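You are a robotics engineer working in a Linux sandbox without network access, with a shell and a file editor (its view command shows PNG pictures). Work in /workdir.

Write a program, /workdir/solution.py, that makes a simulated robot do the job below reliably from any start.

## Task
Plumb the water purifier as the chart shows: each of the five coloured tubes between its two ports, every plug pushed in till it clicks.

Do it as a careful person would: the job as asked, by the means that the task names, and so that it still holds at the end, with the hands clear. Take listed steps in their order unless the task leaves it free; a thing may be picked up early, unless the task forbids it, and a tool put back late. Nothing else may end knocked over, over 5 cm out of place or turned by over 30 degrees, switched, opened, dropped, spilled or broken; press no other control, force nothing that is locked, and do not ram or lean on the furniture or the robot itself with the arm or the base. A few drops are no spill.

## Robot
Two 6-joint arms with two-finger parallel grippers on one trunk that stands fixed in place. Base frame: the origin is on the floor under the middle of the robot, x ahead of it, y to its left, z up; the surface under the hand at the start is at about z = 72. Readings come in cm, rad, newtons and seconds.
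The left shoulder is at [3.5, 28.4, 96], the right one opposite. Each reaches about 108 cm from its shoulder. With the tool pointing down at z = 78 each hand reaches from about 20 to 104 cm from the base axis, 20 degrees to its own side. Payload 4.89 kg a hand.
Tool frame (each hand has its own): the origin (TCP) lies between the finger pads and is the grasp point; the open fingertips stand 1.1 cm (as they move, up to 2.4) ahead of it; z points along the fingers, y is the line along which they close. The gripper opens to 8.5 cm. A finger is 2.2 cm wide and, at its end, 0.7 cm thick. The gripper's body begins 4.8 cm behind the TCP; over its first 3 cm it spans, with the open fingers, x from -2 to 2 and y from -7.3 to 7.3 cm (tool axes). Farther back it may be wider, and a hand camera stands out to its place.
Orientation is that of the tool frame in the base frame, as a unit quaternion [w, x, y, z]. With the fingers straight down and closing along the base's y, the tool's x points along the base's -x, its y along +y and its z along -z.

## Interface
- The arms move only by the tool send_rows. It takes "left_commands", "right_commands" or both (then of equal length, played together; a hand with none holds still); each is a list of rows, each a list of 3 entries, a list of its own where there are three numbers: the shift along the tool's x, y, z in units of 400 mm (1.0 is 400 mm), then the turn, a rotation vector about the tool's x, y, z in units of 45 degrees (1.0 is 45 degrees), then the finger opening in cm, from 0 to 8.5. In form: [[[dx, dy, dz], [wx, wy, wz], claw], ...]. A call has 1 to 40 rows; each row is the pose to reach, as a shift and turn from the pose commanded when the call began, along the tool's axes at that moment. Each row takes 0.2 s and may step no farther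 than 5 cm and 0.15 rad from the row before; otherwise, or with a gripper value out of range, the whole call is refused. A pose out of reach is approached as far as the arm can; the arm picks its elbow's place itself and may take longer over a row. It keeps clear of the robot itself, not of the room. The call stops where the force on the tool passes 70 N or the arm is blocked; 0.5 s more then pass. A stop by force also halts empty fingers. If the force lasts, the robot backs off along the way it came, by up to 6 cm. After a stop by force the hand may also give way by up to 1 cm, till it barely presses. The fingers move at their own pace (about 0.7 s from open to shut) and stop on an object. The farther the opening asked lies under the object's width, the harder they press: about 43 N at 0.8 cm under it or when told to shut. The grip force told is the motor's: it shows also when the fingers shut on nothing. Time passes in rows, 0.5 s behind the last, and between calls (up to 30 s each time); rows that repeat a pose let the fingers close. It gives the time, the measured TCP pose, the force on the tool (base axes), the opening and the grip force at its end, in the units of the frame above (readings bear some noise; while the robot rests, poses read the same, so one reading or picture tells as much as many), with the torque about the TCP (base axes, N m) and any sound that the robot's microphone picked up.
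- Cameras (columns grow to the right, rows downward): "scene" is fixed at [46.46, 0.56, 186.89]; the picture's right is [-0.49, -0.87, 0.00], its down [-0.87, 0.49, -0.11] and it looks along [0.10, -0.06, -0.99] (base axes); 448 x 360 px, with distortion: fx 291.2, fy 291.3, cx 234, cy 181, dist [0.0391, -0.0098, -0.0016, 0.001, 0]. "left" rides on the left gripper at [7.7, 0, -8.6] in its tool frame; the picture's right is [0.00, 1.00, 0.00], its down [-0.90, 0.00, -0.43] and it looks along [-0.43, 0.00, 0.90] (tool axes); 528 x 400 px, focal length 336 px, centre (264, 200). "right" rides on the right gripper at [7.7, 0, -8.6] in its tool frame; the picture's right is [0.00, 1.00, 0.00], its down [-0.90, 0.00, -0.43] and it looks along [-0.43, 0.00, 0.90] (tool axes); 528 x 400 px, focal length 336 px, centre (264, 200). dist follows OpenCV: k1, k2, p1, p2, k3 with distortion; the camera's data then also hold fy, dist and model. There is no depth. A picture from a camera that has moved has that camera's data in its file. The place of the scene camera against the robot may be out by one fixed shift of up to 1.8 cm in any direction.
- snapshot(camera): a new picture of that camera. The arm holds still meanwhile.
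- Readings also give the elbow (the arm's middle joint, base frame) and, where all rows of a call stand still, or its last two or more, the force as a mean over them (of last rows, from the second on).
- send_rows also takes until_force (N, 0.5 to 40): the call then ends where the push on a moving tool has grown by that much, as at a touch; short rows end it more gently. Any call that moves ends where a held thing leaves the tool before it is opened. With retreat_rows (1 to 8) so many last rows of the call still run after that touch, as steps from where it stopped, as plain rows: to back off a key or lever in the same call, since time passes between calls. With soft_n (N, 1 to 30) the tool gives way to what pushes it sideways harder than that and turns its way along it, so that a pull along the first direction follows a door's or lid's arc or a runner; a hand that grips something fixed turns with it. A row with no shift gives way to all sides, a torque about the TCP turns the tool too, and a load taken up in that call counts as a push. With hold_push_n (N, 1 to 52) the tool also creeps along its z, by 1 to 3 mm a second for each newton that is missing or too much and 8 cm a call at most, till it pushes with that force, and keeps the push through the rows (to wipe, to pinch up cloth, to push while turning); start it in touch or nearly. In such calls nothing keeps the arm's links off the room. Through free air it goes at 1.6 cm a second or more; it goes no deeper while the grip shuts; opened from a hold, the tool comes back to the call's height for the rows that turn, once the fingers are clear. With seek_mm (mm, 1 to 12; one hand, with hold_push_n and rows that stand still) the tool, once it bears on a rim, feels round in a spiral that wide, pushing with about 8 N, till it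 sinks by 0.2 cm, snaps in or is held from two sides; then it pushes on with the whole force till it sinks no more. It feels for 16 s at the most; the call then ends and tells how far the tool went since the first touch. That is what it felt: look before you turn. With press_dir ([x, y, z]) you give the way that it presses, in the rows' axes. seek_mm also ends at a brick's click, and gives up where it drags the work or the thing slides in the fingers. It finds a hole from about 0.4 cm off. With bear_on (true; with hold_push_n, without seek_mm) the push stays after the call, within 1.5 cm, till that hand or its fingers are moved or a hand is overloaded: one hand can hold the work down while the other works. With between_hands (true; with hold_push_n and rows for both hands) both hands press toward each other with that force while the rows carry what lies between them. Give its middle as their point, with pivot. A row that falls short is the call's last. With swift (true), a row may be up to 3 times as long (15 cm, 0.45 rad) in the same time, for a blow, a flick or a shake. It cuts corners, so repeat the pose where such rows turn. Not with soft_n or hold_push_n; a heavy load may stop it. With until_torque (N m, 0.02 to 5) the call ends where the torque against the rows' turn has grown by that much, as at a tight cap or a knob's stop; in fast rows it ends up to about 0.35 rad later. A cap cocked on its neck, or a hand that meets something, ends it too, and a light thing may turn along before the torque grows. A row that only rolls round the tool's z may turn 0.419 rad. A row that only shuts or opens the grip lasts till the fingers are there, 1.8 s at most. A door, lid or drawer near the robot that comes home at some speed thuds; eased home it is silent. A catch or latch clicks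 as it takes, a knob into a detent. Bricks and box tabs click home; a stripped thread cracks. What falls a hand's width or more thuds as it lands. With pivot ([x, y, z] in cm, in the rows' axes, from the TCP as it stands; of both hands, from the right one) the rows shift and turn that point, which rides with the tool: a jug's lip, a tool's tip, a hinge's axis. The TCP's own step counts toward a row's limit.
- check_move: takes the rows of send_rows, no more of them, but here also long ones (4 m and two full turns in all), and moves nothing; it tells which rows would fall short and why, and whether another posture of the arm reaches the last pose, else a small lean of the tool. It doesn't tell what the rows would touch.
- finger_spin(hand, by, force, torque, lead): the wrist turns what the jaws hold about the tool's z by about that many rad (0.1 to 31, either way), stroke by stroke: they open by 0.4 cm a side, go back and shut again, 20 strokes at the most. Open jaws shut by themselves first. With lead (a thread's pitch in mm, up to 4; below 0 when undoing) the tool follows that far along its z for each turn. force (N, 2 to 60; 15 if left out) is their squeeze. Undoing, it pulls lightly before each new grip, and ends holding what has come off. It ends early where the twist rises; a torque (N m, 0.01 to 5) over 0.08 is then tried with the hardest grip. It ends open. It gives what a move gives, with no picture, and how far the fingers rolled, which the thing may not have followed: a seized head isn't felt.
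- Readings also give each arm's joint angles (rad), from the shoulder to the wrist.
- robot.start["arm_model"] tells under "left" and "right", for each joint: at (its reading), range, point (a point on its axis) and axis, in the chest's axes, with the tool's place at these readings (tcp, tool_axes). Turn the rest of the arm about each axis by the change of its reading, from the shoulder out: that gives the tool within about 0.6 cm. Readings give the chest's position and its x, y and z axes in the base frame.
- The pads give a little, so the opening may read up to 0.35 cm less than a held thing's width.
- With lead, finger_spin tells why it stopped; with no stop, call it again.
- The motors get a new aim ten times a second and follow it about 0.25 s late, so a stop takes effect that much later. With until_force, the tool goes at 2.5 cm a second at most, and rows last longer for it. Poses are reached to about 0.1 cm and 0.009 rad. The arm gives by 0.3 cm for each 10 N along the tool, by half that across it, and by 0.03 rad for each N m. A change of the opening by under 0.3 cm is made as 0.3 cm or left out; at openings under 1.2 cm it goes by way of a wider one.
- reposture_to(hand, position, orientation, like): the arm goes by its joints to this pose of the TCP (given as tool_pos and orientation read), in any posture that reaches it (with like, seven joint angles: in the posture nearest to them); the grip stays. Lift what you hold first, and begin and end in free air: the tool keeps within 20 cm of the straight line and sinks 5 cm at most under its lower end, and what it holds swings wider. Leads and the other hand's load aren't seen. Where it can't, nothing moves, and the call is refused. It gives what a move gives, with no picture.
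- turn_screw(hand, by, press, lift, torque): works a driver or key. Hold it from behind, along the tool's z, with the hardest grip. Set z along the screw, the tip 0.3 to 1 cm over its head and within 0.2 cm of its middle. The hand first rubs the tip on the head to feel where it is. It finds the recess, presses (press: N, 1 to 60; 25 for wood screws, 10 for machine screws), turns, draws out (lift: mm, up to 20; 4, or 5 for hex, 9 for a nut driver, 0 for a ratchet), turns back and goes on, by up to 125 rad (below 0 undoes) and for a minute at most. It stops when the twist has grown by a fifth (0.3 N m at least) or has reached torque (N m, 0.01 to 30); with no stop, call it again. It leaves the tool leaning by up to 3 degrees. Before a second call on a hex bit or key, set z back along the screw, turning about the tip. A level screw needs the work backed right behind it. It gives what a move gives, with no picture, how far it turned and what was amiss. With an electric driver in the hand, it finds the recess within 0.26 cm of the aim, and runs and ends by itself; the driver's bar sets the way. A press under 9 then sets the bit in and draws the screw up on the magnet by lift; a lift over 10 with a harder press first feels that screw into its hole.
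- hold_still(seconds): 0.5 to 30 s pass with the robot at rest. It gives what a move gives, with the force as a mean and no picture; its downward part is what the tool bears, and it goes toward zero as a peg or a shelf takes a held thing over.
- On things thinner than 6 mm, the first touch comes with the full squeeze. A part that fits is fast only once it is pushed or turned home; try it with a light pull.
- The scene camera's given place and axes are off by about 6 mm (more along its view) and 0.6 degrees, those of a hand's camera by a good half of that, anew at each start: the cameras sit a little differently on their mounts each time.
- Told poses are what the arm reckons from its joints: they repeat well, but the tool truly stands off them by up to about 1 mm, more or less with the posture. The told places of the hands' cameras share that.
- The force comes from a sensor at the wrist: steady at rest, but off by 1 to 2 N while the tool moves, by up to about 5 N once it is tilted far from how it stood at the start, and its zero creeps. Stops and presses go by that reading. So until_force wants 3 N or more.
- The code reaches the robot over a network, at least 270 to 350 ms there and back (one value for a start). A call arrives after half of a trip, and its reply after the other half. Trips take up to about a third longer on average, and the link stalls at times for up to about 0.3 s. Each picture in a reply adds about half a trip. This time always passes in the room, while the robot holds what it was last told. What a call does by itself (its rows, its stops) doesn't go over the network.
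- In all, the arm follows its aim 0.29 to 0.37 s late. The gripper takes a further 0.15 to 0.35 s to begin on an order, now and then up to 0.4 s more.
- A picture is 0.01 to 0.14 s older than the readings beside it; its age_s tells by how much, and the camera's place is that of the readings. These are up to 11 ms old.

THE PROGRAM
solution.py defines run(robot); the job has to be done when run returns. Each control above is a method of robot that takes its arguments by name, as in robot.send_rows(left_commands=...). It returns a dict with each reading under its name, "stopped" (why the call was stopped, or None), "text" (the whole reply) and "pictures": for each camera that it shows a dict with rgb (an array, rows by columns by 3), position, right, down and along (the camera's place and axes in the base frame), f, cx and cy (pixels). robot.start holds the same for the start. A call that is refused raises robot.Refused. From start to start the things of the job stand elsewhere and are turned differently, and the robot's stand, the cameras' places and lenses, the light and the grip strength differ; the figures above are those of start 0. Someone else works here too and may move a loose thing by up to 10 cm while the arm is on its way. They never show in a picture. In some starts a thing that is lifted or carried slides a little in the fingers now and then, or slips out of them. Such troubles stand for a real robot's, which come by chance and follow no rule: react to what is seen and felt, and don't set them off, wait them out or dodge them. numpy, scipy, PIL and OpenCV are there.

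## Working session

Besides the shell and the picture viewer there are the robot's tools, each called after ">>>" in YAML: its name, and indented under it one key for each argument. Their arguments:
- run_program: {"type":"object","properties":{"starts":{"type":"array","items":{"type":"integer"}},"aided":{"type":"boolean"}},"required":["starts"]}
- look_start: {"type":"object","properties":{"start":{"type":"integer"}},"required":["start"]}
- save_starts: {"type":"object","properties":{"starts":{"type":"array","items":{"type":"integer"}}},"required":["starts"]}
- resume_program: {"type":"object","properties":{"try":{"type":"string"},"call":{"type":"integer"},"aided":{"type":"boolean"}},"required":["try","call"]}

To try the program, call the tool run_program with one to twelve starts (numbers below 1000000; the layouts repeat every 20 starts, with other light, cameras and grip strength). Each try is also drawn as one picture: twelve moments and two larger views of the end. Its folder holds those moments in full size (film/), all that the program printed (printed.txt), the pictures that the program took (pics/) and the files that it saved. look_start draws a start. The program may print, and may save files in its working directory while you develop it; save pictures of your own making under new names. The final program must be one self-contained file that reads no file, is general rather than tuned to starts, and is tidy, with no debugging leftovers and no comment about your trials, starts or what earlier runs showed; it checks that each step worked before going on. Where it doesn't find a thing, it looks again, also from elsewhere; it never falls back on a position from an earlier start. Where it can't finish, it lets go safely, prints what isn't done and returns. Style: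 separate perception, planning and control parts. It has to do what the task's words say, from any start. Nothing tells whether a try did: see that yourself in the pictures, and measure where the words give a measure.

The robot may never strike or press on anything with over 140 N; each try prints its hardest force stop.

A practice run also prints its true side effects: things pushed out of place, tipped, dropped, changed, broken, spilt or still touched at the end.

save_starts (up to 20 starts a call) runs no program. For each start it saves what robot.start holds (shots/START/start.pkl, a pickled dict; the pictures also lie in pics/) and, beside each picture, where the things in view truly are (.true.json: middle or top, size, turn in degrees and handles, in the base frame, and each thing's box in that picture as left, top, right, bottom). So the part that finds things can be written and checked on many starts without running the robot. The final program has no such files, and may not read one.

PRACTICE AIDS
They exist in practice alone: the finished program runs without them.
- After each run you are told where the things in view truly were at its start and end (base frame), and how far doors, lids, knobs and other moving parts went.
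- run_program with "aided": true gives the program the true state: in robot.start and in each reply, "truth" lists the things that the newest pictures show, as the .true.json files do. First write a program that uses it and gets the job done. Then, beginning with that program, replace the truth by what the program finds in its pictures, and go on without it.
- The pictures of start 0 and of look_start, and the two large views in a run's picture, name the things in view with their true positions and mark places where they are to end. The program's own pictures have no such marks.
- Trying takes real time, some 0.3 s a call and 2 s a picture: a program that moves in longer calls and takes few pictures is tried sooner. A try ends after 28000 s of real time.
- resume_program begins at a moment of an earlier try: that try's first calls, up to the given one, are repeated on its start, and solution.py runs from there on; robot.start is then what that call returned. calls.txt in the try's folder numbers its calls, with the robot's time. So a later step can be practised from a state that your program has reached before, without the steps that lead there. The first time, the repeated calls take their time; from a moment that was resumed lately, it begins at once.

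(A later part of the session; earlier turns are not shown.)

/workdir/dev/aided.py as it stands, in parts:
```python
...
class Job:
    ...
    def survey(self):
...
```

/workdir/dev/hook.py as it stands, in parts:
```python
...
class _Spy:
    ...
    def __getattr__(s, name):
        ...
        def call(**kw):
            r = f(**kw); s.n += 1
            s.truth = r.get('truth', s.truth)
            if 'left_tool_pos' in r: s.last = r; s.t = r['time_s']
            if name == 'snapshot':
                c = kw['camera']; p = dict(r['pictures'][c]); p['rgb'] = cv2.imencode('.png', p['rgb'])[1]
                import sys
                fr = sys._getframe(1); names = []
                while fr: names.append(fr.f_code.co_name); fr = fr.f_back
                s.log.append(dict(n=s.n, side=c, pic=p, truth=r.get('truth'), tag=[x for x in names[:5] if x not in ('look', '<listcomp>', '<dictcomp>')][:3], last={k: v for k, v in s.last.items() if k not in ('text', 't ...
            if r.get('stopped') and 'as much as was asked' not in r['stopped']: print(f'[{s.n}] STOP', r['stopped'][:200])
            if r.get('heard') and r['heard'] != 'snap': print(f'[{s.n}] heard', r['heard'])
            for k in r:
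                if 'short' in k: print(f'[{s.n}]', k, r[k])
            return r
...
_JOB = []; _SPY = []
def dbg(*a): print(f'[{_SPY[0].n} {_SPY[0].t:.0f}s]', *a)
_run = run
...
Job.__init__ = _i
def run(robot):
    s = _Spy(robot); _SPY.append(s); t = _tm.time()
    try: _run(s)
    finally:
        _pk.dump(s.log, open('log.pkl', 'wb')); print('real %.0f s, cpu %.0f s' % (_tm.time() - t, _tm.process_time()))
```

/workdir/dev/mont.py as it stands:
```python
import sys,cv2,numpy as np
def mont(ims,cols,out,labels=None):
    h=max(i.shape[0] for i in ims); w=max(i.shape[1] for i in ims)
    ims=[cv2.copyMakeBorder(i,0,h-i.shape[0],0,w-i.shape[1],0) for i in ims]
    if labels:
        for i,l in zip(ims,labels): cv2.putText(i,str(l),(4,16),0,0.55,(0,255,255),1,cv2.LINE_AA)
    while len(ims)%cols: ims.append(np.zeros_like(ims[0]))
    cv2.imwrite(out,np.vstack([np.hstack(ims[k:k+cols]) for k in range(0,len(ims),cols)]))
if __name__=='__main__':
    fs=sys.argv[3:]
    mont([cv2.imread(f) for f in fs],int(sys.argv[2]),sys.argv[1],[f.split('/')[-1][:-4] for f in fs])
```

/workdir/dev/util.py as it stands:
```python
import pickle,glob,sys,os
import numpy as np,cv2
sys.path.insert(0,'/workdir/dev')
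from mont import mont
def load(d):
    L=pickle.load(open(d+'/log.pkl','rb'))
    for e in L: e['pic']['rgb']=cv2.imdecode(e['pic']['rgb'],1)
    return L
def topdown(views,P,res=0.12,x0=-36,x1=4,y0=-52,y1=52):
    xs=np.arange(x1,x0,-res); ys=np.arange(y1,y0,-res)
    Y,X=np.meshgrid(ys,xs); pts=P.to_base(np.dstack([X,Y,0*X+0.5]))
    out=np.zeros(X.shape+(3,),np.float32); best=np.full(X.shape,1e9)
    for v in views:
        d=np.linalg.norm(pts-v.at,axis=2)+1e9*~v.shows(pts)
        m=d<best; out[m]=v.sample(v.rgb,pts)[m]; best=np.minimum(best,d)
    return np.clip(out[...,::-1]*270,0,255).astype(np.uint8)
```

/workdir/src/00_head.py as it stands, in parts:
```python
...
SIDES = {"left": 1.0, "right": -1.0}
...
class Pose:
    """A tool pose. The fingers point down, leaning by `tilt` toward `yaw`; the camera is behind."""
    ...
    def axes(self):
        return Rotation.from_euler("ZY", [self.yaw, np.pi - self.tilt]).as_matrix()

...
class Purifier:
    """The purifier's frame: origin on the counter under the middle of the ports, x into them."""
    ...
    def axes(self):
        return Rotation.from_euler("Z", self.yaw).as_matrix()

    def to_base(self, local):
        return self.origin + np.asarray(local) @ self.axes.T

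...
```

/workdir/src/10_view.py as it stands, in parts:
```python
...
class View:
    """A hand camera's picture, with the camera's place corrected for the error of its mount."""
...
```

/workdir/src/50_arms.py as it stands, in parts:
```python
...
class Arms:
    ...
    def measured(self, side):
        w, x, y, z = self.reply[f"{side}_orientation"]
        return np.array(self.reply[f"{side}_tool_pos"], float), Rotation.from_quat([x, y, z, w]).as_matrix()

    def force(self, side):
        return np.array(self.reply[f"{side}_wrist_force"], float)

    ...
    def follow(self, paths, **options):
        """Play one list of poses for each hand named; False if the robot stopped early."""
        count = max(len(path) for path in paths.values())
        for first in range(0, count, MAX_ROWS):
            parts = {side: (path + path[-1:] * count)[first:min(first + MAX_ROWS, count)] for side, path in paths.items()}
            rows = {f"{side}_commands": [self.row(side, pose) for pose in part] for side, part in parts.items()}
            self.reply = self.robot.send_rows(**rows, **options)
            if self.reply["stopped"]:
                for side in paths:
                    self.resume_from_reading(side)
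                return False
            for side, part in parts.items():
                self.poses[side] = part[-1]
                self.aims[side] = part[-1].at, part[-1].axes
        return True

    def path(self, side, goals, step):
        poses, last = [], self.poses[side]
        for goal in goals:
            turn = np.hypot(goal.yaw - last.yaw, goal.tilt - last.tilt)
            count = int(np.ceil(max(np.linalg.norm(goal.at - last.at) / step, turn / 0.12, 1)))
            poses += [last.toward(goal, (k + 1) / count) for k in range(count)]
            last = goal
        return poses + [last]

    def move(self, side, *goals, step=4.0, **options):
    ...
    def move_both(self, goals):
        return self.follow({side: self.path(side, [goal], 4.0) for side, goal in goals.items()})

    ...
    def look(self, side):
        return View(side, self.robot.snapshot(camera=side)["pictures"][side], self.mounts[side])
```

View /workdir/v/m.png

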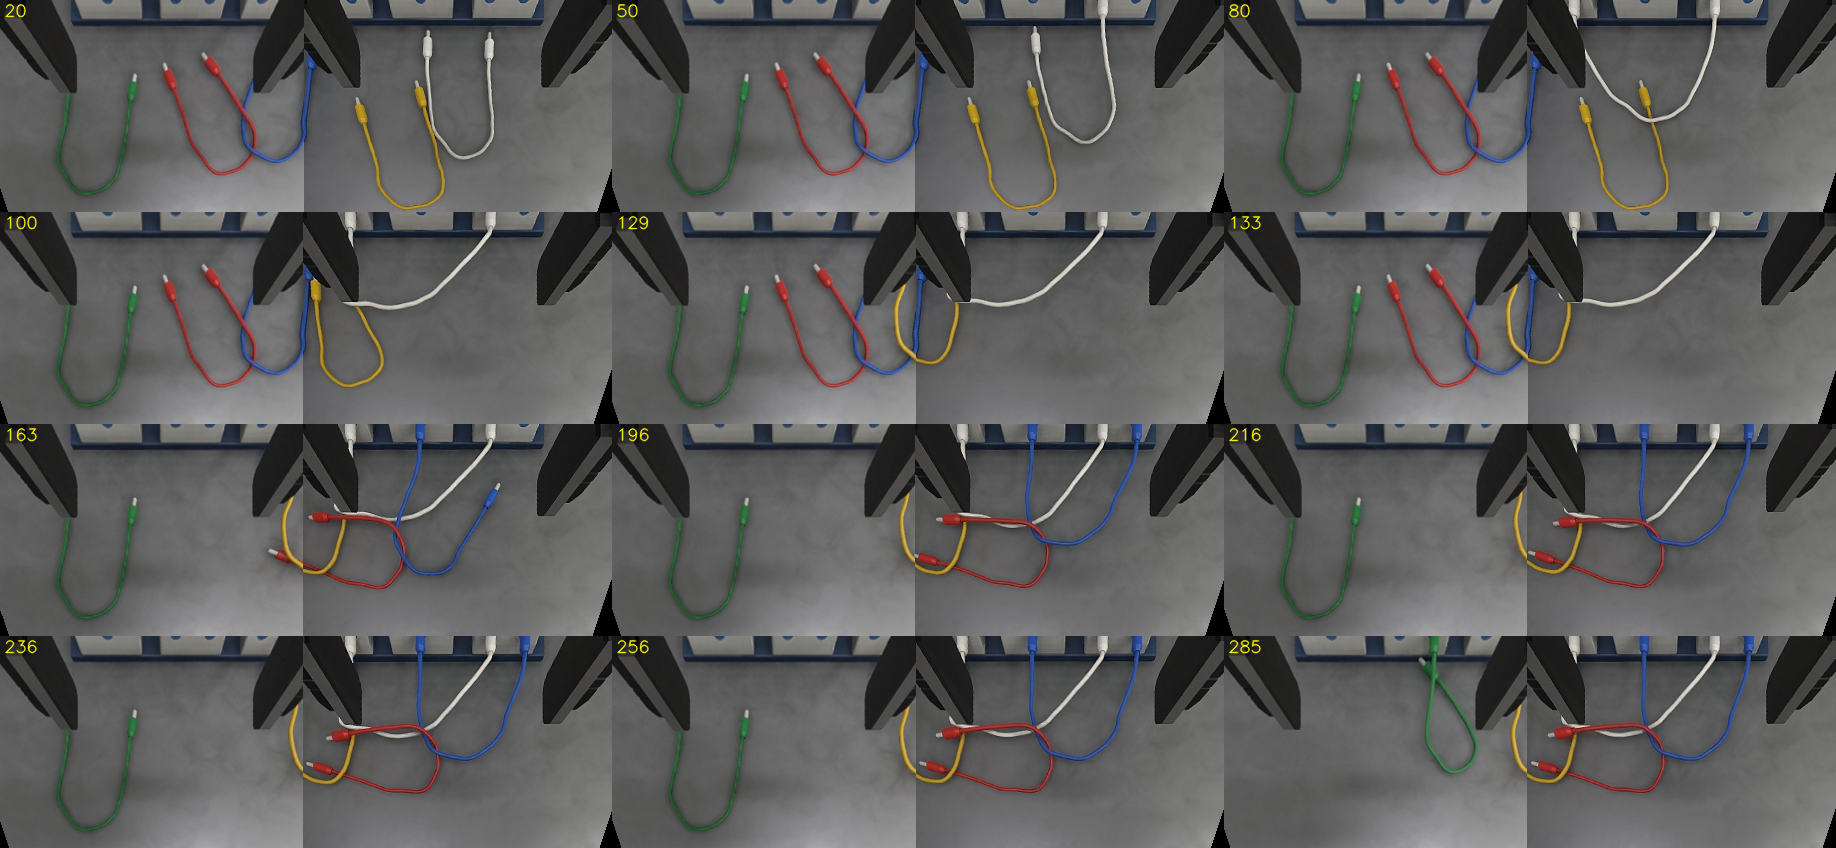

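View /workdir/v/m2.png

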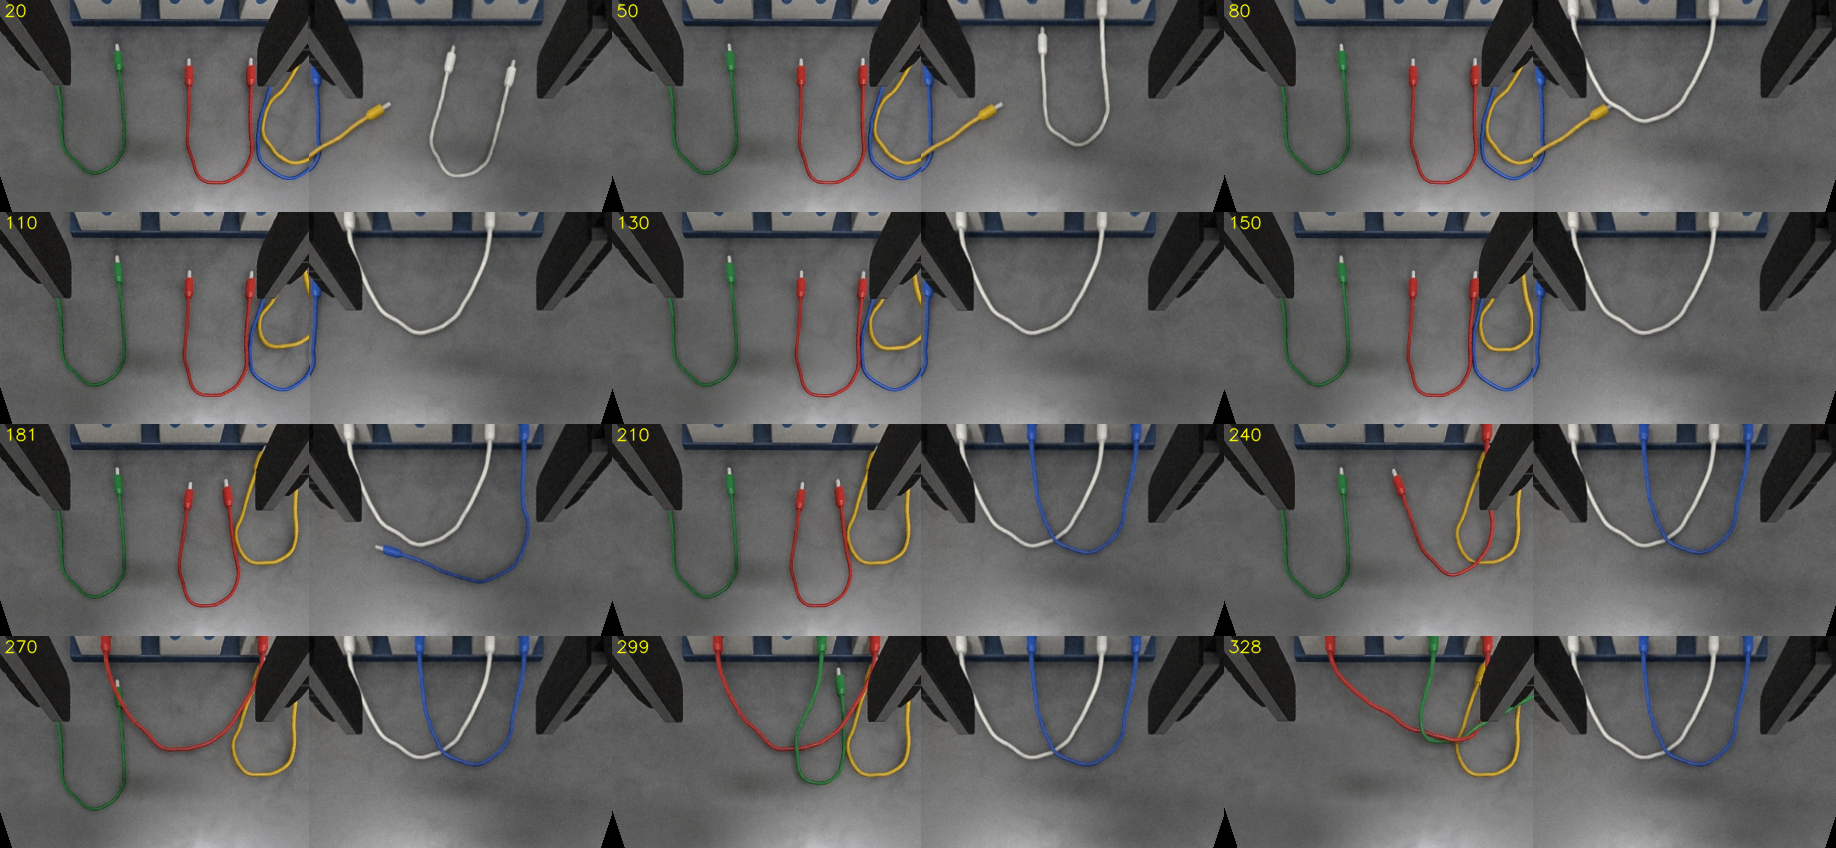

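```bash
cd /workdir; python3 - <<'E'
import re
s=open('src/50_arms.py').read()
s=s.replace('''                self.poses[side] = part[-1]
                self.aims[side] = part[-1].at, part[-1].axes
        return True
''','''                self.poses[side] = part[-1]
                self.aims[side] = part[-1].at, part[-1].axes
        for side in paths:
            self.trim_aim(side)
        return True

    def trim_aim(self, side):
        """Rows count from the robot's own aim; in free air the readings keep ours from drifting off it."""
        if np.linalg.norm(self.force(side)) < 3.5:
            (at, axes), (read_at, read_axes) = self.aims[side], self.measured(side)
            turn = Rotation.from_matrix(axes.T @ read_axes).as_rotvec()
            self.aims[side] = at + 0.35 * (read_at - at), axes @ Rotation.from_rotvec(0.35 * turn).as_matrix()
''')
open('src/50_arms.py','w').write(s)
s=open('dev/hook.py').read()
s=s.replace("def dbg(*a): print(f'[{_SPY[0].n} {_SPY[0].t:.0f}s]', *a)","_DBG = open('dbg.txt', 'w')\ndef dbg(*a): print(f'[{_SPY[0].n} {_SPY[0].t:.0f}s]', *a, file=_DBG, flush=True)")
s=s.replace("print(f'[{s.n}] STOP',","dbg('STOP',").replace("print(f'[{s.n}] heard',","dbg('heard',").replace("print(f'[{s.n}]', k,","dbg(k,")
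open('dev/hook.py','w').write(s)
s=open('dev/aided.py').read()
s=s[:s.index('def run(robot)')]
open('dev/aided.py','w').write(s)
E
cat > dev/e5.py <<'E'
def run(robot):
    J = Job(robot); J.survey(); A, P = J.arms, J.purifier
    def mosaic():
        for (x, y, z, t) in [(-26, 38, 22, 0), (-26, 14, 22, 0), (-24, 22, 38, 0)]:
            A.move_both({s: Pose(P.to_base([x, y * k, z]), 0, t) for s, k in SIDES.items()})
            [A.look(s) for s in SIDES]
    mosaic()
E
cat src/00_head.py src/10_view.py src/30_reach.py src/50_arms.py dev/aided.py dev/e5.py dev/hook.py > solution.py
```

```text
(no output)
```

>>> run_program:
  starts: [0,1,2,3,6,8,10,13,16,17,18,19]
  aided: true

```text
start 0: the program ran to its end; ended at 31 s after 27 calls; force stops 0; side effects: none; picture: runs/008_start0/film.png
truly, at the start (base frame, cm): red tube middle [56.4, 10.2, 72.6]; red plug middle [65.4, 18.6, 72.7], turned -69.0 degrees; red plug middle [67.5, 11.7, 72.8], turned -55.0 degrees; yellow tube middle [50.1, -22.0, 72.4]; yellow plug middle [59.6, -14.0, 72.7], turned -74.0 degrees; yellow plug middle [62.4, -24.0, 72.7], turned -74.0 degrees; green tube middle [53.3, 31.8, 72.4]; green plug middle [65.3, 34.9, 72.7], turned -100.0 degrees; green plug middle [63.5, 24.7, 72.7], turned -100.0 degrees; white tube middle [59.3, -31.0, 72.4]; white plug middle [70.8, -25.3, 72.7], turned -92.0 degrees; white plug middle [70.4, -35.7, 72.7], turned -92.0 degrees; blue tube middle [58.4, 0.7, 72.6]; blue plug middle [70.0, 2.9, 72.7], turned -105.0 degrees; blue plug middle [68.9, -6.0, 72.7], turned -100.0 degrees
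truly, at the end (base frame, cm): red tube middle [56.4, 10.2, 72.6]; red plug middle [65.4, 18.6, 72.7], turned -69.0 degrees; red plug middle [67.5, 11.7, 72.8], turned -55.0 degrees; yellow tube middle [50.1, -22.0, 72.4]; yellow plug middle [59.6, -14.0, 72.7], turned -74.0 degrees; yellow plug middle [62.4, -24.0, 72.7], turned -74.0 degrees; green tube middle [53.3, 31.8, 72.4]; green plug middle [65.3, 34.9, 72.7], turned -100.0 degrees; green plug middle [63.5, 24.7, 72.7], turned -100.0 degrees; white tube middle [59.3, -31.0, 72.4]; white plug middle [70.8, -25.3, 72.7], turned -92.0 degrees; white plug middle [70.4, -35.7, 72.7], turned -92.0 degrees; blue tube middle [58.4, 0.7, 72.6]; blue plug middle [70.0, 2.9, 72.7], turned -105.0 degrees; blue plug middle [68.9, -6.0, 72.7], turned -100.0 degrees
real 40 s, cpu 1 s

start 1: the program ran to its end; ended at 33 s after 27 calls; force stops 0; side effects: none; picture: runs/008_start1/film.png
truly, at the start (base frame, cm): red tube middle [69.9, 19.8, 72.4]; red plug middle [81.1, 25.1, 72.7], turned -90.0 degrees; red plug middle [81.2, 14.7, 72.7], turned -90.0 degrees; yellow tube middle [73.0, 6.1, 72.6]; yellow plug middle [87.0, 4.0, 72.7], turned -119.0 degrees; yellow plug middle [74.6, -7.2, 72.8], turned -147.0 degrees; green tube middle [71.9, 41.3, 72.4]; green plug middle [82.7, 47.3, 72.7], turned -86.0 degrees; green plug middle [83.5, 37.0, 72.7], turned -85.0 degrees; white tube middle [71.1, -21.8, 72.4]; white plug middle [83.2, -19.3, 72.7], turned -103.0 degrees; white plug middle [80.8, -29.5, 72.7], turned -103.0 degrees; blue tube middle [70.9, 8.2, 72.4]; blue plug middle [82.8, 10.4, 72.7], turned -104.0 degrees; blue plug middle [81.1, 3.3, 72.7], turned -89.0 degrees
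truly, at the end (base frame, cm): red tube middle [69.9, 19.8, 72.4]; red plug middle [81.1, 25.1, 72.7], turned -90.0 degrees; red plug middle [81.2, 14.7, 72.7], turned -90.0 degrees; yellow tube middle [73.0, 6.1, 72.6]; yellow plug middle [87.0, 4.0, 72.7], turned -119.0 degrees; yellow plug middle [74.6, -7.2, 72.8], turned -147.0 degrees; green tube middle [71.9, 41.3, 72.4]; green plug middle [82.7, 47.3, 72.7], turned -86.0 degrees; green plug middle [83.5, 37.0, 72.7], turned -85.0 degrees; white tube middle [71.1, -21.8, 72.4]; white plug middle [83.2, -19.3, 72.7], turned -103.0 degrees; white plug middle [80.8, -29.5, 72.7], turned -103.0 degrees; blue tube middle [70.9, 8.2, 72.4]; blue plug middle [82.8, 10.4, 72.7], turned -104.0 degrees; blue plug middle [81.1, 3.3, 72.7], turned -89.0 degrees
real 40 s, cpu 2 s

start 2: the program ran to its end; ended at 31 s after 27 calls; force stops 0; side effects: none; picture: runs/008_start2/film.png
truly, at the start (base frame, cm): red tube middle [60.9, 10.4, 72.4]; red plug middle [72.4, 15.0, 72.7], turned -93.0 degrees; red plug middle [71.8, 4.6, 72.7], turned -93.0 degrees; yellow tube middle [63.5, -21.2, 72.7]; yellow plug middle [75.1, -23.5, 72.8], turned -125.0 degrees; yellow plug middle [71.6, -29.6, 72.7], turned -112.0 degrees; green tube middle [61.5, 26.5, 72.4]; green plug middle [71.9, 33.1, 72.7], turned -82.0 degrees; green plug middle [73.3, 22.8, 72.7], turned -82.0 degrees; white tube middle [62.5, -46.7, 72.4]; white plug middle [74.2, -42.7, 72.7], turned -96.0 degrees; white plug middle [73.1, -53.1, 72.7], turned -96.0 degrees; blue tube middle [58.9, -12.5, 72.4]; blue plug middle [66.3, -2.6, 72.7], turned -62.0 degrees; blue plug middle [71.2, -11.8, 72.7], turned -62.0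 degrees
truly, at the end (base frame, cm): red tube middle [60.9, 10.4, 72.4]; red plug middle [72.4, 15.0, 72.7], turned -93.0 degrees; red plug middle [71.8, 4.6, 72.7], turned -93.0 degrees; yellow tube middle [63.5, -21.2, 72.7]; yellow plug middle [75.1, -23.5, 72.8], turned -125.0 degrees; yellow plug middle [71.6, -29.6, 72.7], turned -112.0 degrees; green tube middle [61.5, 26.5, 72.4]; green plug middle [71.9, 33.1, 72.7], turned -82.0 degrees; green plug middle [73.3, 22.8, 72.7], turned -82.0 degrees; white tube middle [62.5, -46.7, 72.4]; white plug middle [74.2, -42.7, 72.7], turned -96.0 degrees; white plug middle [73.1, -53.1, 72.7], turned -96.0 degrees; blue tube middle [58.9, -12.5, 72.4]; blue plug middle [66.3, -2.6, 72.7], turned -62.0 degrees; blue plug middle [71.2, -11.8, 72.7], turned -62.0 degrees
real 40 s, cpu 2 s

start 3: the program ran to its end; ended at 32 s after 27 calls; force stops 0; side effects: none; picture: runs/008_start3/film.png
truly, at the start (base frame, cm): red tube middle [67.0, 14.3, 72.4]; red plug middle [79.2, 16.5, 72.7], turned -105.0 degrees; red plug middle [76.5, 6.4, 72.7], turned -105.0 degrees; yellow tube middle [65.4, -13.2, 72.6]; yellow plug middle [76.5, -7.8, 72.8], turned -89.0 degrees; yellow plug middle [76.8, -18.2, 72.7], turned -90.0 degrees; green tube middle [61.4, 32.4, 72.4]; green plug middle [68.7, 42.4, 72.7], turned -61.0 degrees; green plug middle [73.7, 33.3, 72.7], turned -61.0 degrees; white tube middle [68.0, -26.8, 72.4]; white plug middle [80.3, -27.8, 72.7], turned -119.0 degrees; white plug middle [75.2, -36.9, 72.7], turned -119.0 degrees; blue tube middle [68.2, -4.7, 72.4]; blue plug middle [80.2, -1.6, 72.7], turned -101.0 degrees; blue plug middle [78.3, -11.8, 72.7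], turned -100.0 degrees
truly, at the end (base frame, cm): red tube middle [67.0, 14.3, 72.4]; red plug middle [79.2, 16.5, 72.7], turned -105.0 degrees; red plug middle [76.5, 6.4, 72.7], turned -105.0 degrees; yellow tube middle [65.4, -13.2, 72.6]; yellow plug middle [76.5, -7.8, 72.8], turned -89.0 degrees; yellow plug middle [76.8, -18.2, 72.7], turned -90.0 degrees; green tube middle [61.4, 32.4, 72.4]; green plug middle [68.7, 42.4, 72.7], turned -61.0 degrees; green plug middle [73.7, 33.3, 72.7], turned -61.0 degrees; white tube middle [68.0, -26.8, 72.4]; white plug middle [80.3, -27.8, 72.7], turned -119.0 degrees; white plug middle [75.2, -36.9, 72.7], turned -119.0 degrees; blue tube middle [68.2, -4.7, 72.4]; blue plug middle [80.2, -1.6, 72.7], turned -101.0 degrees; blue plug middle [78.3, -11.8, 72.7], turned -100.0 degrees
real 36 s, cpu 1 s

start 6: the program ran to its end; ended at 31 s after 27 calls; force stops 0; side effects: none; picture: runs/008_start6/film.png
truly, at the start (base frame, cm): red tube middle [63.6, -3.6, 72.9]; red plug middle [69.8, 6.9, 72.8], turned -56.0 degrees; red plug middle [76.4, -2.1, 72.8], turned -61.0 degrees; yellow tube middle [54.4, -13.5, 72.8]; yellow plug middle [65.8, -10.7, 72.9], turned -102.0 degrees; yellow plug middle [65.1, -19.1, 72.7], turned -94.0 degrees; green tube middle [69.0, 36.2, 72.4]; green plug middle [81.4, 36.5, 72.7], turned -114.0 degrees; green plug middle [77.2, 26.9, 72.7], turned -114.0 degrees; white tube middle [57.3, -27.1, 72.4]; white plug middle [69.3, -24.2, 72.7], turned -101.0 degrees; white plug middle [67.3, -34.4, 72.7], turned -101.0 degrees; blue tube middle [63.8, -3.7, 72.4]; blue plug middle [75.6, 1.8, 72.7], turned -88.0 degrees; blue plug middle [74.3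, -10.0, 72.7], turned -93.0 degrees
truly, at the end (base frame, cm): red tube middle [63.6, -3.6, 72.9]; red plug middle [69.8, 6.9, 72.8], turned -56.0 degrees; red plug middle [76.4, -2.1, 72.8], turned -61.0 degrees; yellow tube middle [54.4, -13.5, 72.8]; yellow plug middle [65.8, -10.7, 72.9], turned -102.0 degrees; yellow plug middle [65.1, -19.1, 72.7], turned -94.0 degrees; green tube middle [69.0, 36.2, 72.4]; green plug middle [81.4, 36.5, 72.7], turned -114.0 degrees; green plug middle [77.2, 26.9, 72.7], turned -114.0 degrees; white tube middle [57.3, -27.1, 72.4]; white plug middle [69.3, -24.2, 72.7], turned -101.0 degrees; white plug middle [67.3, -34.4, 72.7], turned -101.0 degrees; blue tube middle [63.8, -3.7, 72.4]; blue plug middle [75.6, 1.8, 72.7], turned -88.0 degrees; blue plug middle [74.3, -10.0, 72.7], turned -93.0 degrees
real 41 s, cpu 1 s

start 8: the program ran to its end; ended at 31 s after 27 calls; force stops 0; side effects: none; picture: runs/008_start8/film.png
truly, at the start (base frame, cm): red tube middle [74.4, 26.7, 72.4]; red plug middle [86.6, 28.7, 72.7], turned -105.0 degrees; red plug middle [83.8, 18.7, 72.7], turned -105.0 degrees; yellow tube middle [70.4, -8.9, 72.4]; yellow plug middle [82.9, -6.8, 72.7], turned -106.0 degrees; yellow plug middle [79.4, -17.3, 72.7], turned -106.0 degrees; green tube middle [70.0, 31.6, 72.6]; green plug middle [81.3, 35.1, 72.7], turned -100.0 degrees; green plug middle [81.1, 26.4, 72.8], turned -92.0 degrees; white tube middle [66.0, -19.5, 72.6]; white plug middle [72.6, -7.5, 72.8], turned -51.0 degrees; white plug middle [79.3, -22.1, 72.7], turned -77.0 degrees; blue tube middle [72.5, 10.4, 72.4]; blue plug middle [84.9, 10.9, 72.7], turned -113.0 degrees; blue plug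 middle [80.9, 1.3, 72.7], turned -113.0 degrees
truly, at the end (base frame, cm): red tube middle [74.4, 26.7, 72.4]; red plug middle [86.6, 28.7, 72.7], turned -105.0 degrees; red plug middle [83.8, 18.7, 72.7], turned -105.0 degrees; yellow tube middle [70.4, -8.9, 72.4]; yellow plug middle [82.9, -6.8, 72.7], turned -106.0 degrees; yellow plug middle [79.4, -17.3, 72.7], turned -106.0 degrees; green tube middle [70.0, 31.6, 72.6]; green plug middle [81.3, 35.1, 72.7], turned -100.0 degrees; green plug middle [81.1, 26.4, 72.8], turned -92.0 degrees; white tube middle [66.0, -19.5, 72.6]; white plug middle [72.6, -7.5, 72.8], turned -51.0 degrees; white plug middle [79.3, -22.1, 72.7], turned -77.0 degrees; blue tube middle [72.5, 10.4, 72.4]; blue plug middle [84.9, 10.9, 72.7], turned -113.0 degrees; blue plug middle [80.9, 1.3, 72.7], turned -113.0 degrees
real 39 s, cpu 1 s

start 10: the program ran to its end; ended at 33 s after 27 calls; force stops 0; side effects: none; picture: runs/008_start10/film.png
truly, at the start (base frame, cm): red tube middle [69.1, 31.9, 72.9]; red plug middle [82.3, 29.7, 72.7], turned -123.0 degrees; red plug middle [72.2, 19.2, 72.8], turned -141.0 degrees; yellow tube middle [72.3, -5.5, 72.4]; yellow plug middle [82.7, 1.3, 72.7], turned -84.0 degrees; yellow plug middle [84.2, -10.6, 72.7], turned -89.0 degrees; green tube middle [62.2, 32.3, 72.4]; green plug middle [72.3, 39.5, 72.7], turned -79.0 degrees; green plug middle [74.0, 30.3, 72.7], turned -74.0 degrees; white tube middle [71.7, -17.5, 72.6]; white plug middle [73.8, -4.0, 72.8], turned -32.0 degrees; white plug middle [84.8, -15.0, 72.7], turned -52.0 degrees; blue tube middle [75.4, 9.2, 72.4]; blue plug middle [85.6, 16.2, 72.7], turned -80.0 degrees;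 blue plug middle [87.3, 6.0, 72.7], turned -80.0 degrees
truly, at the end (base frame, cm): red tube middle [69.1, 31.9, 72.9]; red plug middle [82.3, 29.7, 72.7], turned -123.0 degrees; red plug middle [72.2, 19.2, 72.8], turned -141.0 degrees; yellow tube middle [72.3, -5.5, 72.4]; yellow plug middle [82.7, 1.3, 72.7], turned -84.0 degrees; yellow plug middle [84.2, -10.6, 72.7], turned -89.0 degrees; green tube middle [62.2, 32.3, 72.4]; green plug middle [72.3, 39.5, 72.7], turned -79.0 degrees; green plug middle [74.0, 30.3, 72.7], turned -74.0 degrees; white tube middle [71.7, -17.5, 72.6]; white plug middle [73.8, -4.0, 72.8], turned -32.0 degrees; white plug middle [84.8, -15.0, 72.7], turned -52.0 degrees; blue tube middle [75.4, 9.2, 72.4]; blue plug middle [85.6, 16.2, 72.7], turned -80.0 degrees; blue plug middle [87.3, 6.0, 72.7], turned -80.0 degrees
real 36 s, cpu 1 s

start 13: the program ran to its end; ended at 33 s after 27 calls; force stops 0; side effects: none; picture: runs/008_start13/film.png
truly, at the start (base frame, cm): red tube middle [61.6, 3.4, 72.4]; red plug middle [73.8, 6.0, 72.7], turned -103.0 degrees; red plug middle [71.4, -4.2, 72.8], turned -103.0 degrees; yellow tube middle [74.2, -23.1, 72.4]; yellow plug middle [82.9, -14.3, 72.7], turned -70.0 degrees; yellow plug middle [86.5, -24.0, 72.7], turned -70.0 degrees; green tube middle [73.8, 18.6, 72.4]; green plug middle [85.6, 22.5, 72.7], turned -96.0 degrees; green plug middle [84.4, 12.2, 72.7], turned -96.0 degrees; white tube middle [65.2, -33.5, 72.5]; white plug middle [71.8, -23.0, 72.8], turned -57.0 degrees; white plug middle [77.8, -32.4, 72.7], turned -60.0 degrees; blue tube middle [74.6, -2.4, 72.4]; blue plug middle [83.8, 5.9, 72.7], turned -73.0 degrees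; blue plug middle [86.9, -4.0, 72.7], turned -73.0 degrees
truly, at the end (base frame, cm): red tube middle [61.6, 3.4, 72.4]; red plug middle [73.8, 6.0, 72.7], turned -103.0 degrees; red plug middle [71.4, -4.2, 72.8], turned -103.0 degrees; yellow tube middle [74.2, -23.1, 72.4]; yellow plug middle [82.9, -14.3, 72.7], turned -70.0 degrees; yellow plug middle [86.5, -24.0, 72.7], turned -70.0 degrees; green tube middle [73.8, 18.6, 72.4]; green plug middle [85.6, 22.5, 72.7], turned -96.0 degrees; green plug middle [84.4, 12.2, 72.7], turned -96.0 degrees; white tube middle [65.2, -33.5, 72.5]; white plug middle [71.8, -23.0, 72.8], turned -57.0 degrees; white plug middle [77.8, -32.4, 72.7], turned -60.0 degrees; blue tube middle [74.6, -2.4, 72.4]; blue plug middle [83.8, 5.9, 72.7], turned -73.0 degrees; blue plug middle [86.9, -4.0, 72.7], turned -73.0 degrees
real 36 s, cpu 1 s

start 16: the program ran to its end; ended at 30 s after 27 calls; force stops 0; side effects: none; picture: runs/008_start16/film.png
truly, at the start (base frame, cm): red tube middle [64.4, 6.6, 72.4]; red plug middle [73.2, 14.6, 72.7], turned -75.0 degrees; red plug middle [77.0, 4.9, 72.7], turned -75.0 degrees; yellow tube middle [58.0, -6.3, 72.4]; yellow plug middle [70.9, -7.3, 72.7], turned -116.0 degrees; yellow plug middle [64.8, -15.9, 72.7], turned -116.0 degrees; green tube middle [73.5, 40.4, 72.4]; green plug middle [85.8, 40.7, 72.7], turned -113.0 degrees; green plug middle [81.7, 31.1, 72.7], turned -113.0 degrees; white tube middle [61.6, -22.2, 72.4]; white plug middle [73.9, -23.6, 72.7], turned -121.0 degrees; white plug middle [68.5, -32.5, 72.7], turned -121.0 degrees; blue tube middle [68.4, -10.3, 72.6]; blue plug middle [80.1, -8.2, 72.8], turned -100.0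 degrees; blue plug middle [78.3, -18.4, 72.7], turned -100.0 degrees
truly, at the end (base frame, cm): red tube middle [64.4, 6.6, 72.4]; red plug middle [73.2, 14.6, 72.7], turned -75.0 degrees; red plug middle [77.0, 4.9, 72.7], turned -75.0 degrees; yellow tube middle [58.0, -6.3, 72.4]; yellow plug middle [70.9, -7.3, 72.7], turned -116.0 degrees; yellow plug middle [64.8, -15.9, 72.7], turned -116.0 degrees; green tube middle [73.5, 40.4, 72.4]; green plug middle [85.8, 40.7, 72.7], turned -113.0 degrees; green plug middle [81.7, 31.1, 72.7], turned -113.0 degrees; white tube middle [61.6, -22.2, 72.4]; white plug middle [73.9, -23.6, 72.7], turned -121.0 degrees; white plug middle [68.5, -32.5, 72.7], turned -121.0 degrees; blue tube middle [68.4, -10.3, 72.6]; blue plug middle [80.1, -8.2, 72.8], turned -100.0 degrees; blue plug middle [78.3, -18.4, 72.7], turned -100.0 degrees
real 40 s, cpu 1 s

start 17: the program ran to its end; ended at 32 s after 27 calls; force stops 0; side effects: none; picture: runs/008_start17/film.png
truly, at the start (base frame, cm): red tube middle [62.0, 18.4, 72.4]; red plug middle [72.2, 25.1, 72.7], turned -79.0 degrees; red plug middle [73.3, 18.0, 72.7], turned -65.0 degrees; yellow tube middle [64.3, -12.2, 72.9]; yellow plug middle [76.4, -9.8, 72.7], turned -105.0 degrees; yellow plug middle [73.8, -19.9, 72.7], turned -104.0 degrees; green tube middle [61.0, 33.2, 72.4]; green plug middle [71.0, 40.5, 72.7], turned -79.0 degrees; green plug middle [73.1, 30.3, 72.7], turned -79.0 degrees; white tube middle [51.5, -22.6, 72.4]; white plug middle [62.8, -17.7, 72.7], turned -92.0 degrees; white plug middle [62.6, -28.1, 72.7], turned -92.0 degrees; blue tube middle [59.3, 3.6, 72.4]; blue plug middle [70.6, 3.4, 72.7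], turned -113.0 degrees; blue plug middle [69.8, 0.1, 72.7], turned -85.0 degrees
truly, at the end (base frame, cm): red tube middle [62.0, 18.4, 72.4]; red plug middle [72.2, 25.1, 72.7], turned -79.0 degrees; red plug middle [73.3, 18.0, 72.7], turned -65.0 degrees; yellow tube middle [64.3, -12.2, 72.9]; yellow plug middle [76.4, -9.8, 72.7], turned -105.0 degrees; yellow plug middle [73.8, -19.9, 72.7], turned -104.0 degrees; green tube middle [61.0, 33.2, 72.4]; green plug middle [71.0, 40.5, 72.7], turned -79.0 degrees; green plug middle [73.1, 30.3, 72.7], turned -79.0 degrees; white tube middle [51.5, -22.6, 72.4]; white plug middle [62.8, -17.7, 72.7], turned -92.0 degrees; white plug middle [62.6, -28.1, 72.7], turned -92.0 degrees; blue tube middle [59.3, 3.6, 72.4]; blue plug middle [70.6, 3.4, 72.7], turned -113.0 degrees; blue plug middle [69.8, 0.1, 72.7], turned -85.0 degrees
real 43 s, cpu 2 s

start 18: the program ran to its end; ended at 32 s after 27 calls; force stops 0; side effects: none; picture: runs/008_start18/film.png
truly, at the start (base frame, cm): red tube middle [59.8, -2.0, 72.5]; red plug middle [65.5, 8.9, 72.8], turned -53.0 degrees; red plug middle [72.1, 0.5, 72.7], turned -54.0 degrees; yellow tube middle [59.8, -14.6, 72.6]; yellow plug middle [72.2, -9.8, 72.7], turned -91.0 degrees; yellow plug middle [69.8, -21.9, 72.8], turned -100.0 degrees; green tube middle [63.6, 41.8, 72.4]; green plug middle [76.0, 41.5, 72.7], turned -116.0 degrees; green plug middle [71.4, 32.2, 72.7], turned -116.0 degrees; white tube middle [67.2, -23.1, 72.4]; white plug middle [79.2, -20.2, 72.7], turned -102.0 degrees; white plug middle [77.2, -30.4, 72.7], turned -101.0 degrees; blue tube middle [67.9, 8.3, 72.4]; blue plug middle [79.1, 13.6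, 72.7], turned -89.0 degrees; blue plug middle [79.2, 3.2, 72.7], turned -89.0 degrees
truly, at the end (base frame, cm): red tube middle [59.8, -2.0, 72.5]; red plug middle [65.5, 8.9, 72.8], turned -53.0 degrees; red plug middle [72.1, 0.5, 72.7], turned -54.0 degrees; yellow tube middle [59.8, -14.6, 72.6]; yellow plug middle [72.2, -9.8, 72.7], turned -91.0 degrees; yellow plug middle [69.8, -21.9, 72.8], turned -100.0 degrees; green tube middle [63.6, 41.8, 72.4]; green plug middle [76.0, 41.5, 72.7], turned -116.0 degrees; green plug middle [71.4, 32.2, 72.7], turned -116.0 degrees; white tube middle [67.2, -23.1, 72.4]; white plug middle [79.2, -20.2, 72.7], turned -102.0 degrees; white plug middle [77.2, -30.4, 72.7], turned -101.0 degrees; blue tube middle [67.9, 8.3, 72.4]; blue plug middle [79.1, 13.6, 72.7], turned -89.0 degrees; blue plug middle [79.2, 3.2, 72.7], turned -89.0 degrees
real 36 s, cpu 1 s

start 19: the program ran to its end; ended at 33 s after 27 calls; force stops 0; side effects: none; picture: runs/008_start19/film.png
truly, at the start (base frame, cm): red tube middle [67.0, 9.3, 72.7]; red plug middle [75.7, 15.8, 72.7], turned -80.0 degrees; red plug middle [78.4, 12.1, 73.4], turned -54.0 degrees; yellow tube middle [67.8, -22.0, 72.4]; yellow plug middle [78.8, -16.3, 72.7], turned -87.0 degrees; yellow plug middle [79.2, -26.7, 72.7], turned -87.0 degrees; green tube middle [74.7, 30.7, 72.4]; green plug middle [86.2, 35.4, 72.7], turned -93.0 degrees; green plug middle [85.7, 25.0, 72.7], turned -93.0 degrees; white tube middle [79.6, -50.1, 72.4]; white plug middle [86.4, -39.8, 72.7], turned -58.0 degrees; white plug middle [91.9, -48.6, 72.7], turned -58.0 degrees; blue tube middle [71.7, 8.0, 72.4]; blue plug middle [84.4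, 8.8, 72.7], turned -112.0 degrees; blue plug middle [79.7, -1.5, 72.7], turned -114.0 degrees
truly, at the end (base frame, cm): red tube middle [67.0, 9.3, 72.7]; red plug middle [75.7, 15.8, 72.7], turned -80.0 degrees; red plug middle [78.4, 12.1, 73.4], turned -54.0 degrees; yellow tube middle [67.8, -22.0, 72.4]; yellow plug middle [78.8, -16.3, 72.7], turned -87.0 degrees; yellow plug middle [79.2, -26.7, 72.7], turned -87.0 degrees; green tube middle [74.7, 30.7, 72.4]; green plug middle [86.2, 35.4, 72.7], turned -93.0 degrees; green plug middle [85.7, 25.0, 72.7], turned -93.0 degrees; white tube middle [79.6, -50.1, 72.4]; white plug middle [86.4, -39.8, 72.7], turned -58.0 degrees; white plug middle [91.9, -48.6, 72.7], turned -58.0 degrees; blue tube middle [71.7, 8.0, 72.4]; blue plug middle [84.4, 8.8, 72.7], turned -112.0 degrees; blue plug middle [79.7, -1.5, 72.7], turned -114.0 degrees
real 41 s, cpu 2 s
```

```bash
cd /workdir; cat > dev/ov.py <<'E'
import sys; sys.path.insert(0,'dev')
from util import *
exec(open('src/00_head.py').read()+open('src/10_view.py').read())
ims=[];lab=[]
for d in sys.argv[2:]:
    L=load(d)
    O=[e for e in L if 'mosaic' in e['tag']][:4]
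    P=Purifier(*O[0]['purifier'])
    ims.append(topdown([View(e['side'],e['pic'],e['mounts'][e['side']]) for e in O],P,0.1,x0=-36,x1=0,y0=-46,y1=46)); lab.append(d)
mont(ims,2,sys.argv[1],lab)
E
sed -i 's/d=np.linalg.norm(pts-v.at,axis=2)+1e9\*~v.shows(pts)/px=v.project(pts); d=np.linalg.norm(pts-v.at,axis=2)+1e9*~v.shows(pts)+1e3*((px[...,1]>250)\&(abs(px[...,0]-260)>105))/' dev/util.py
python3 dev/ov.py v/m.png runs/008_start{0,1,2,3,6,8,10,13,16,17,18,19}
```

```text
(no output)
```

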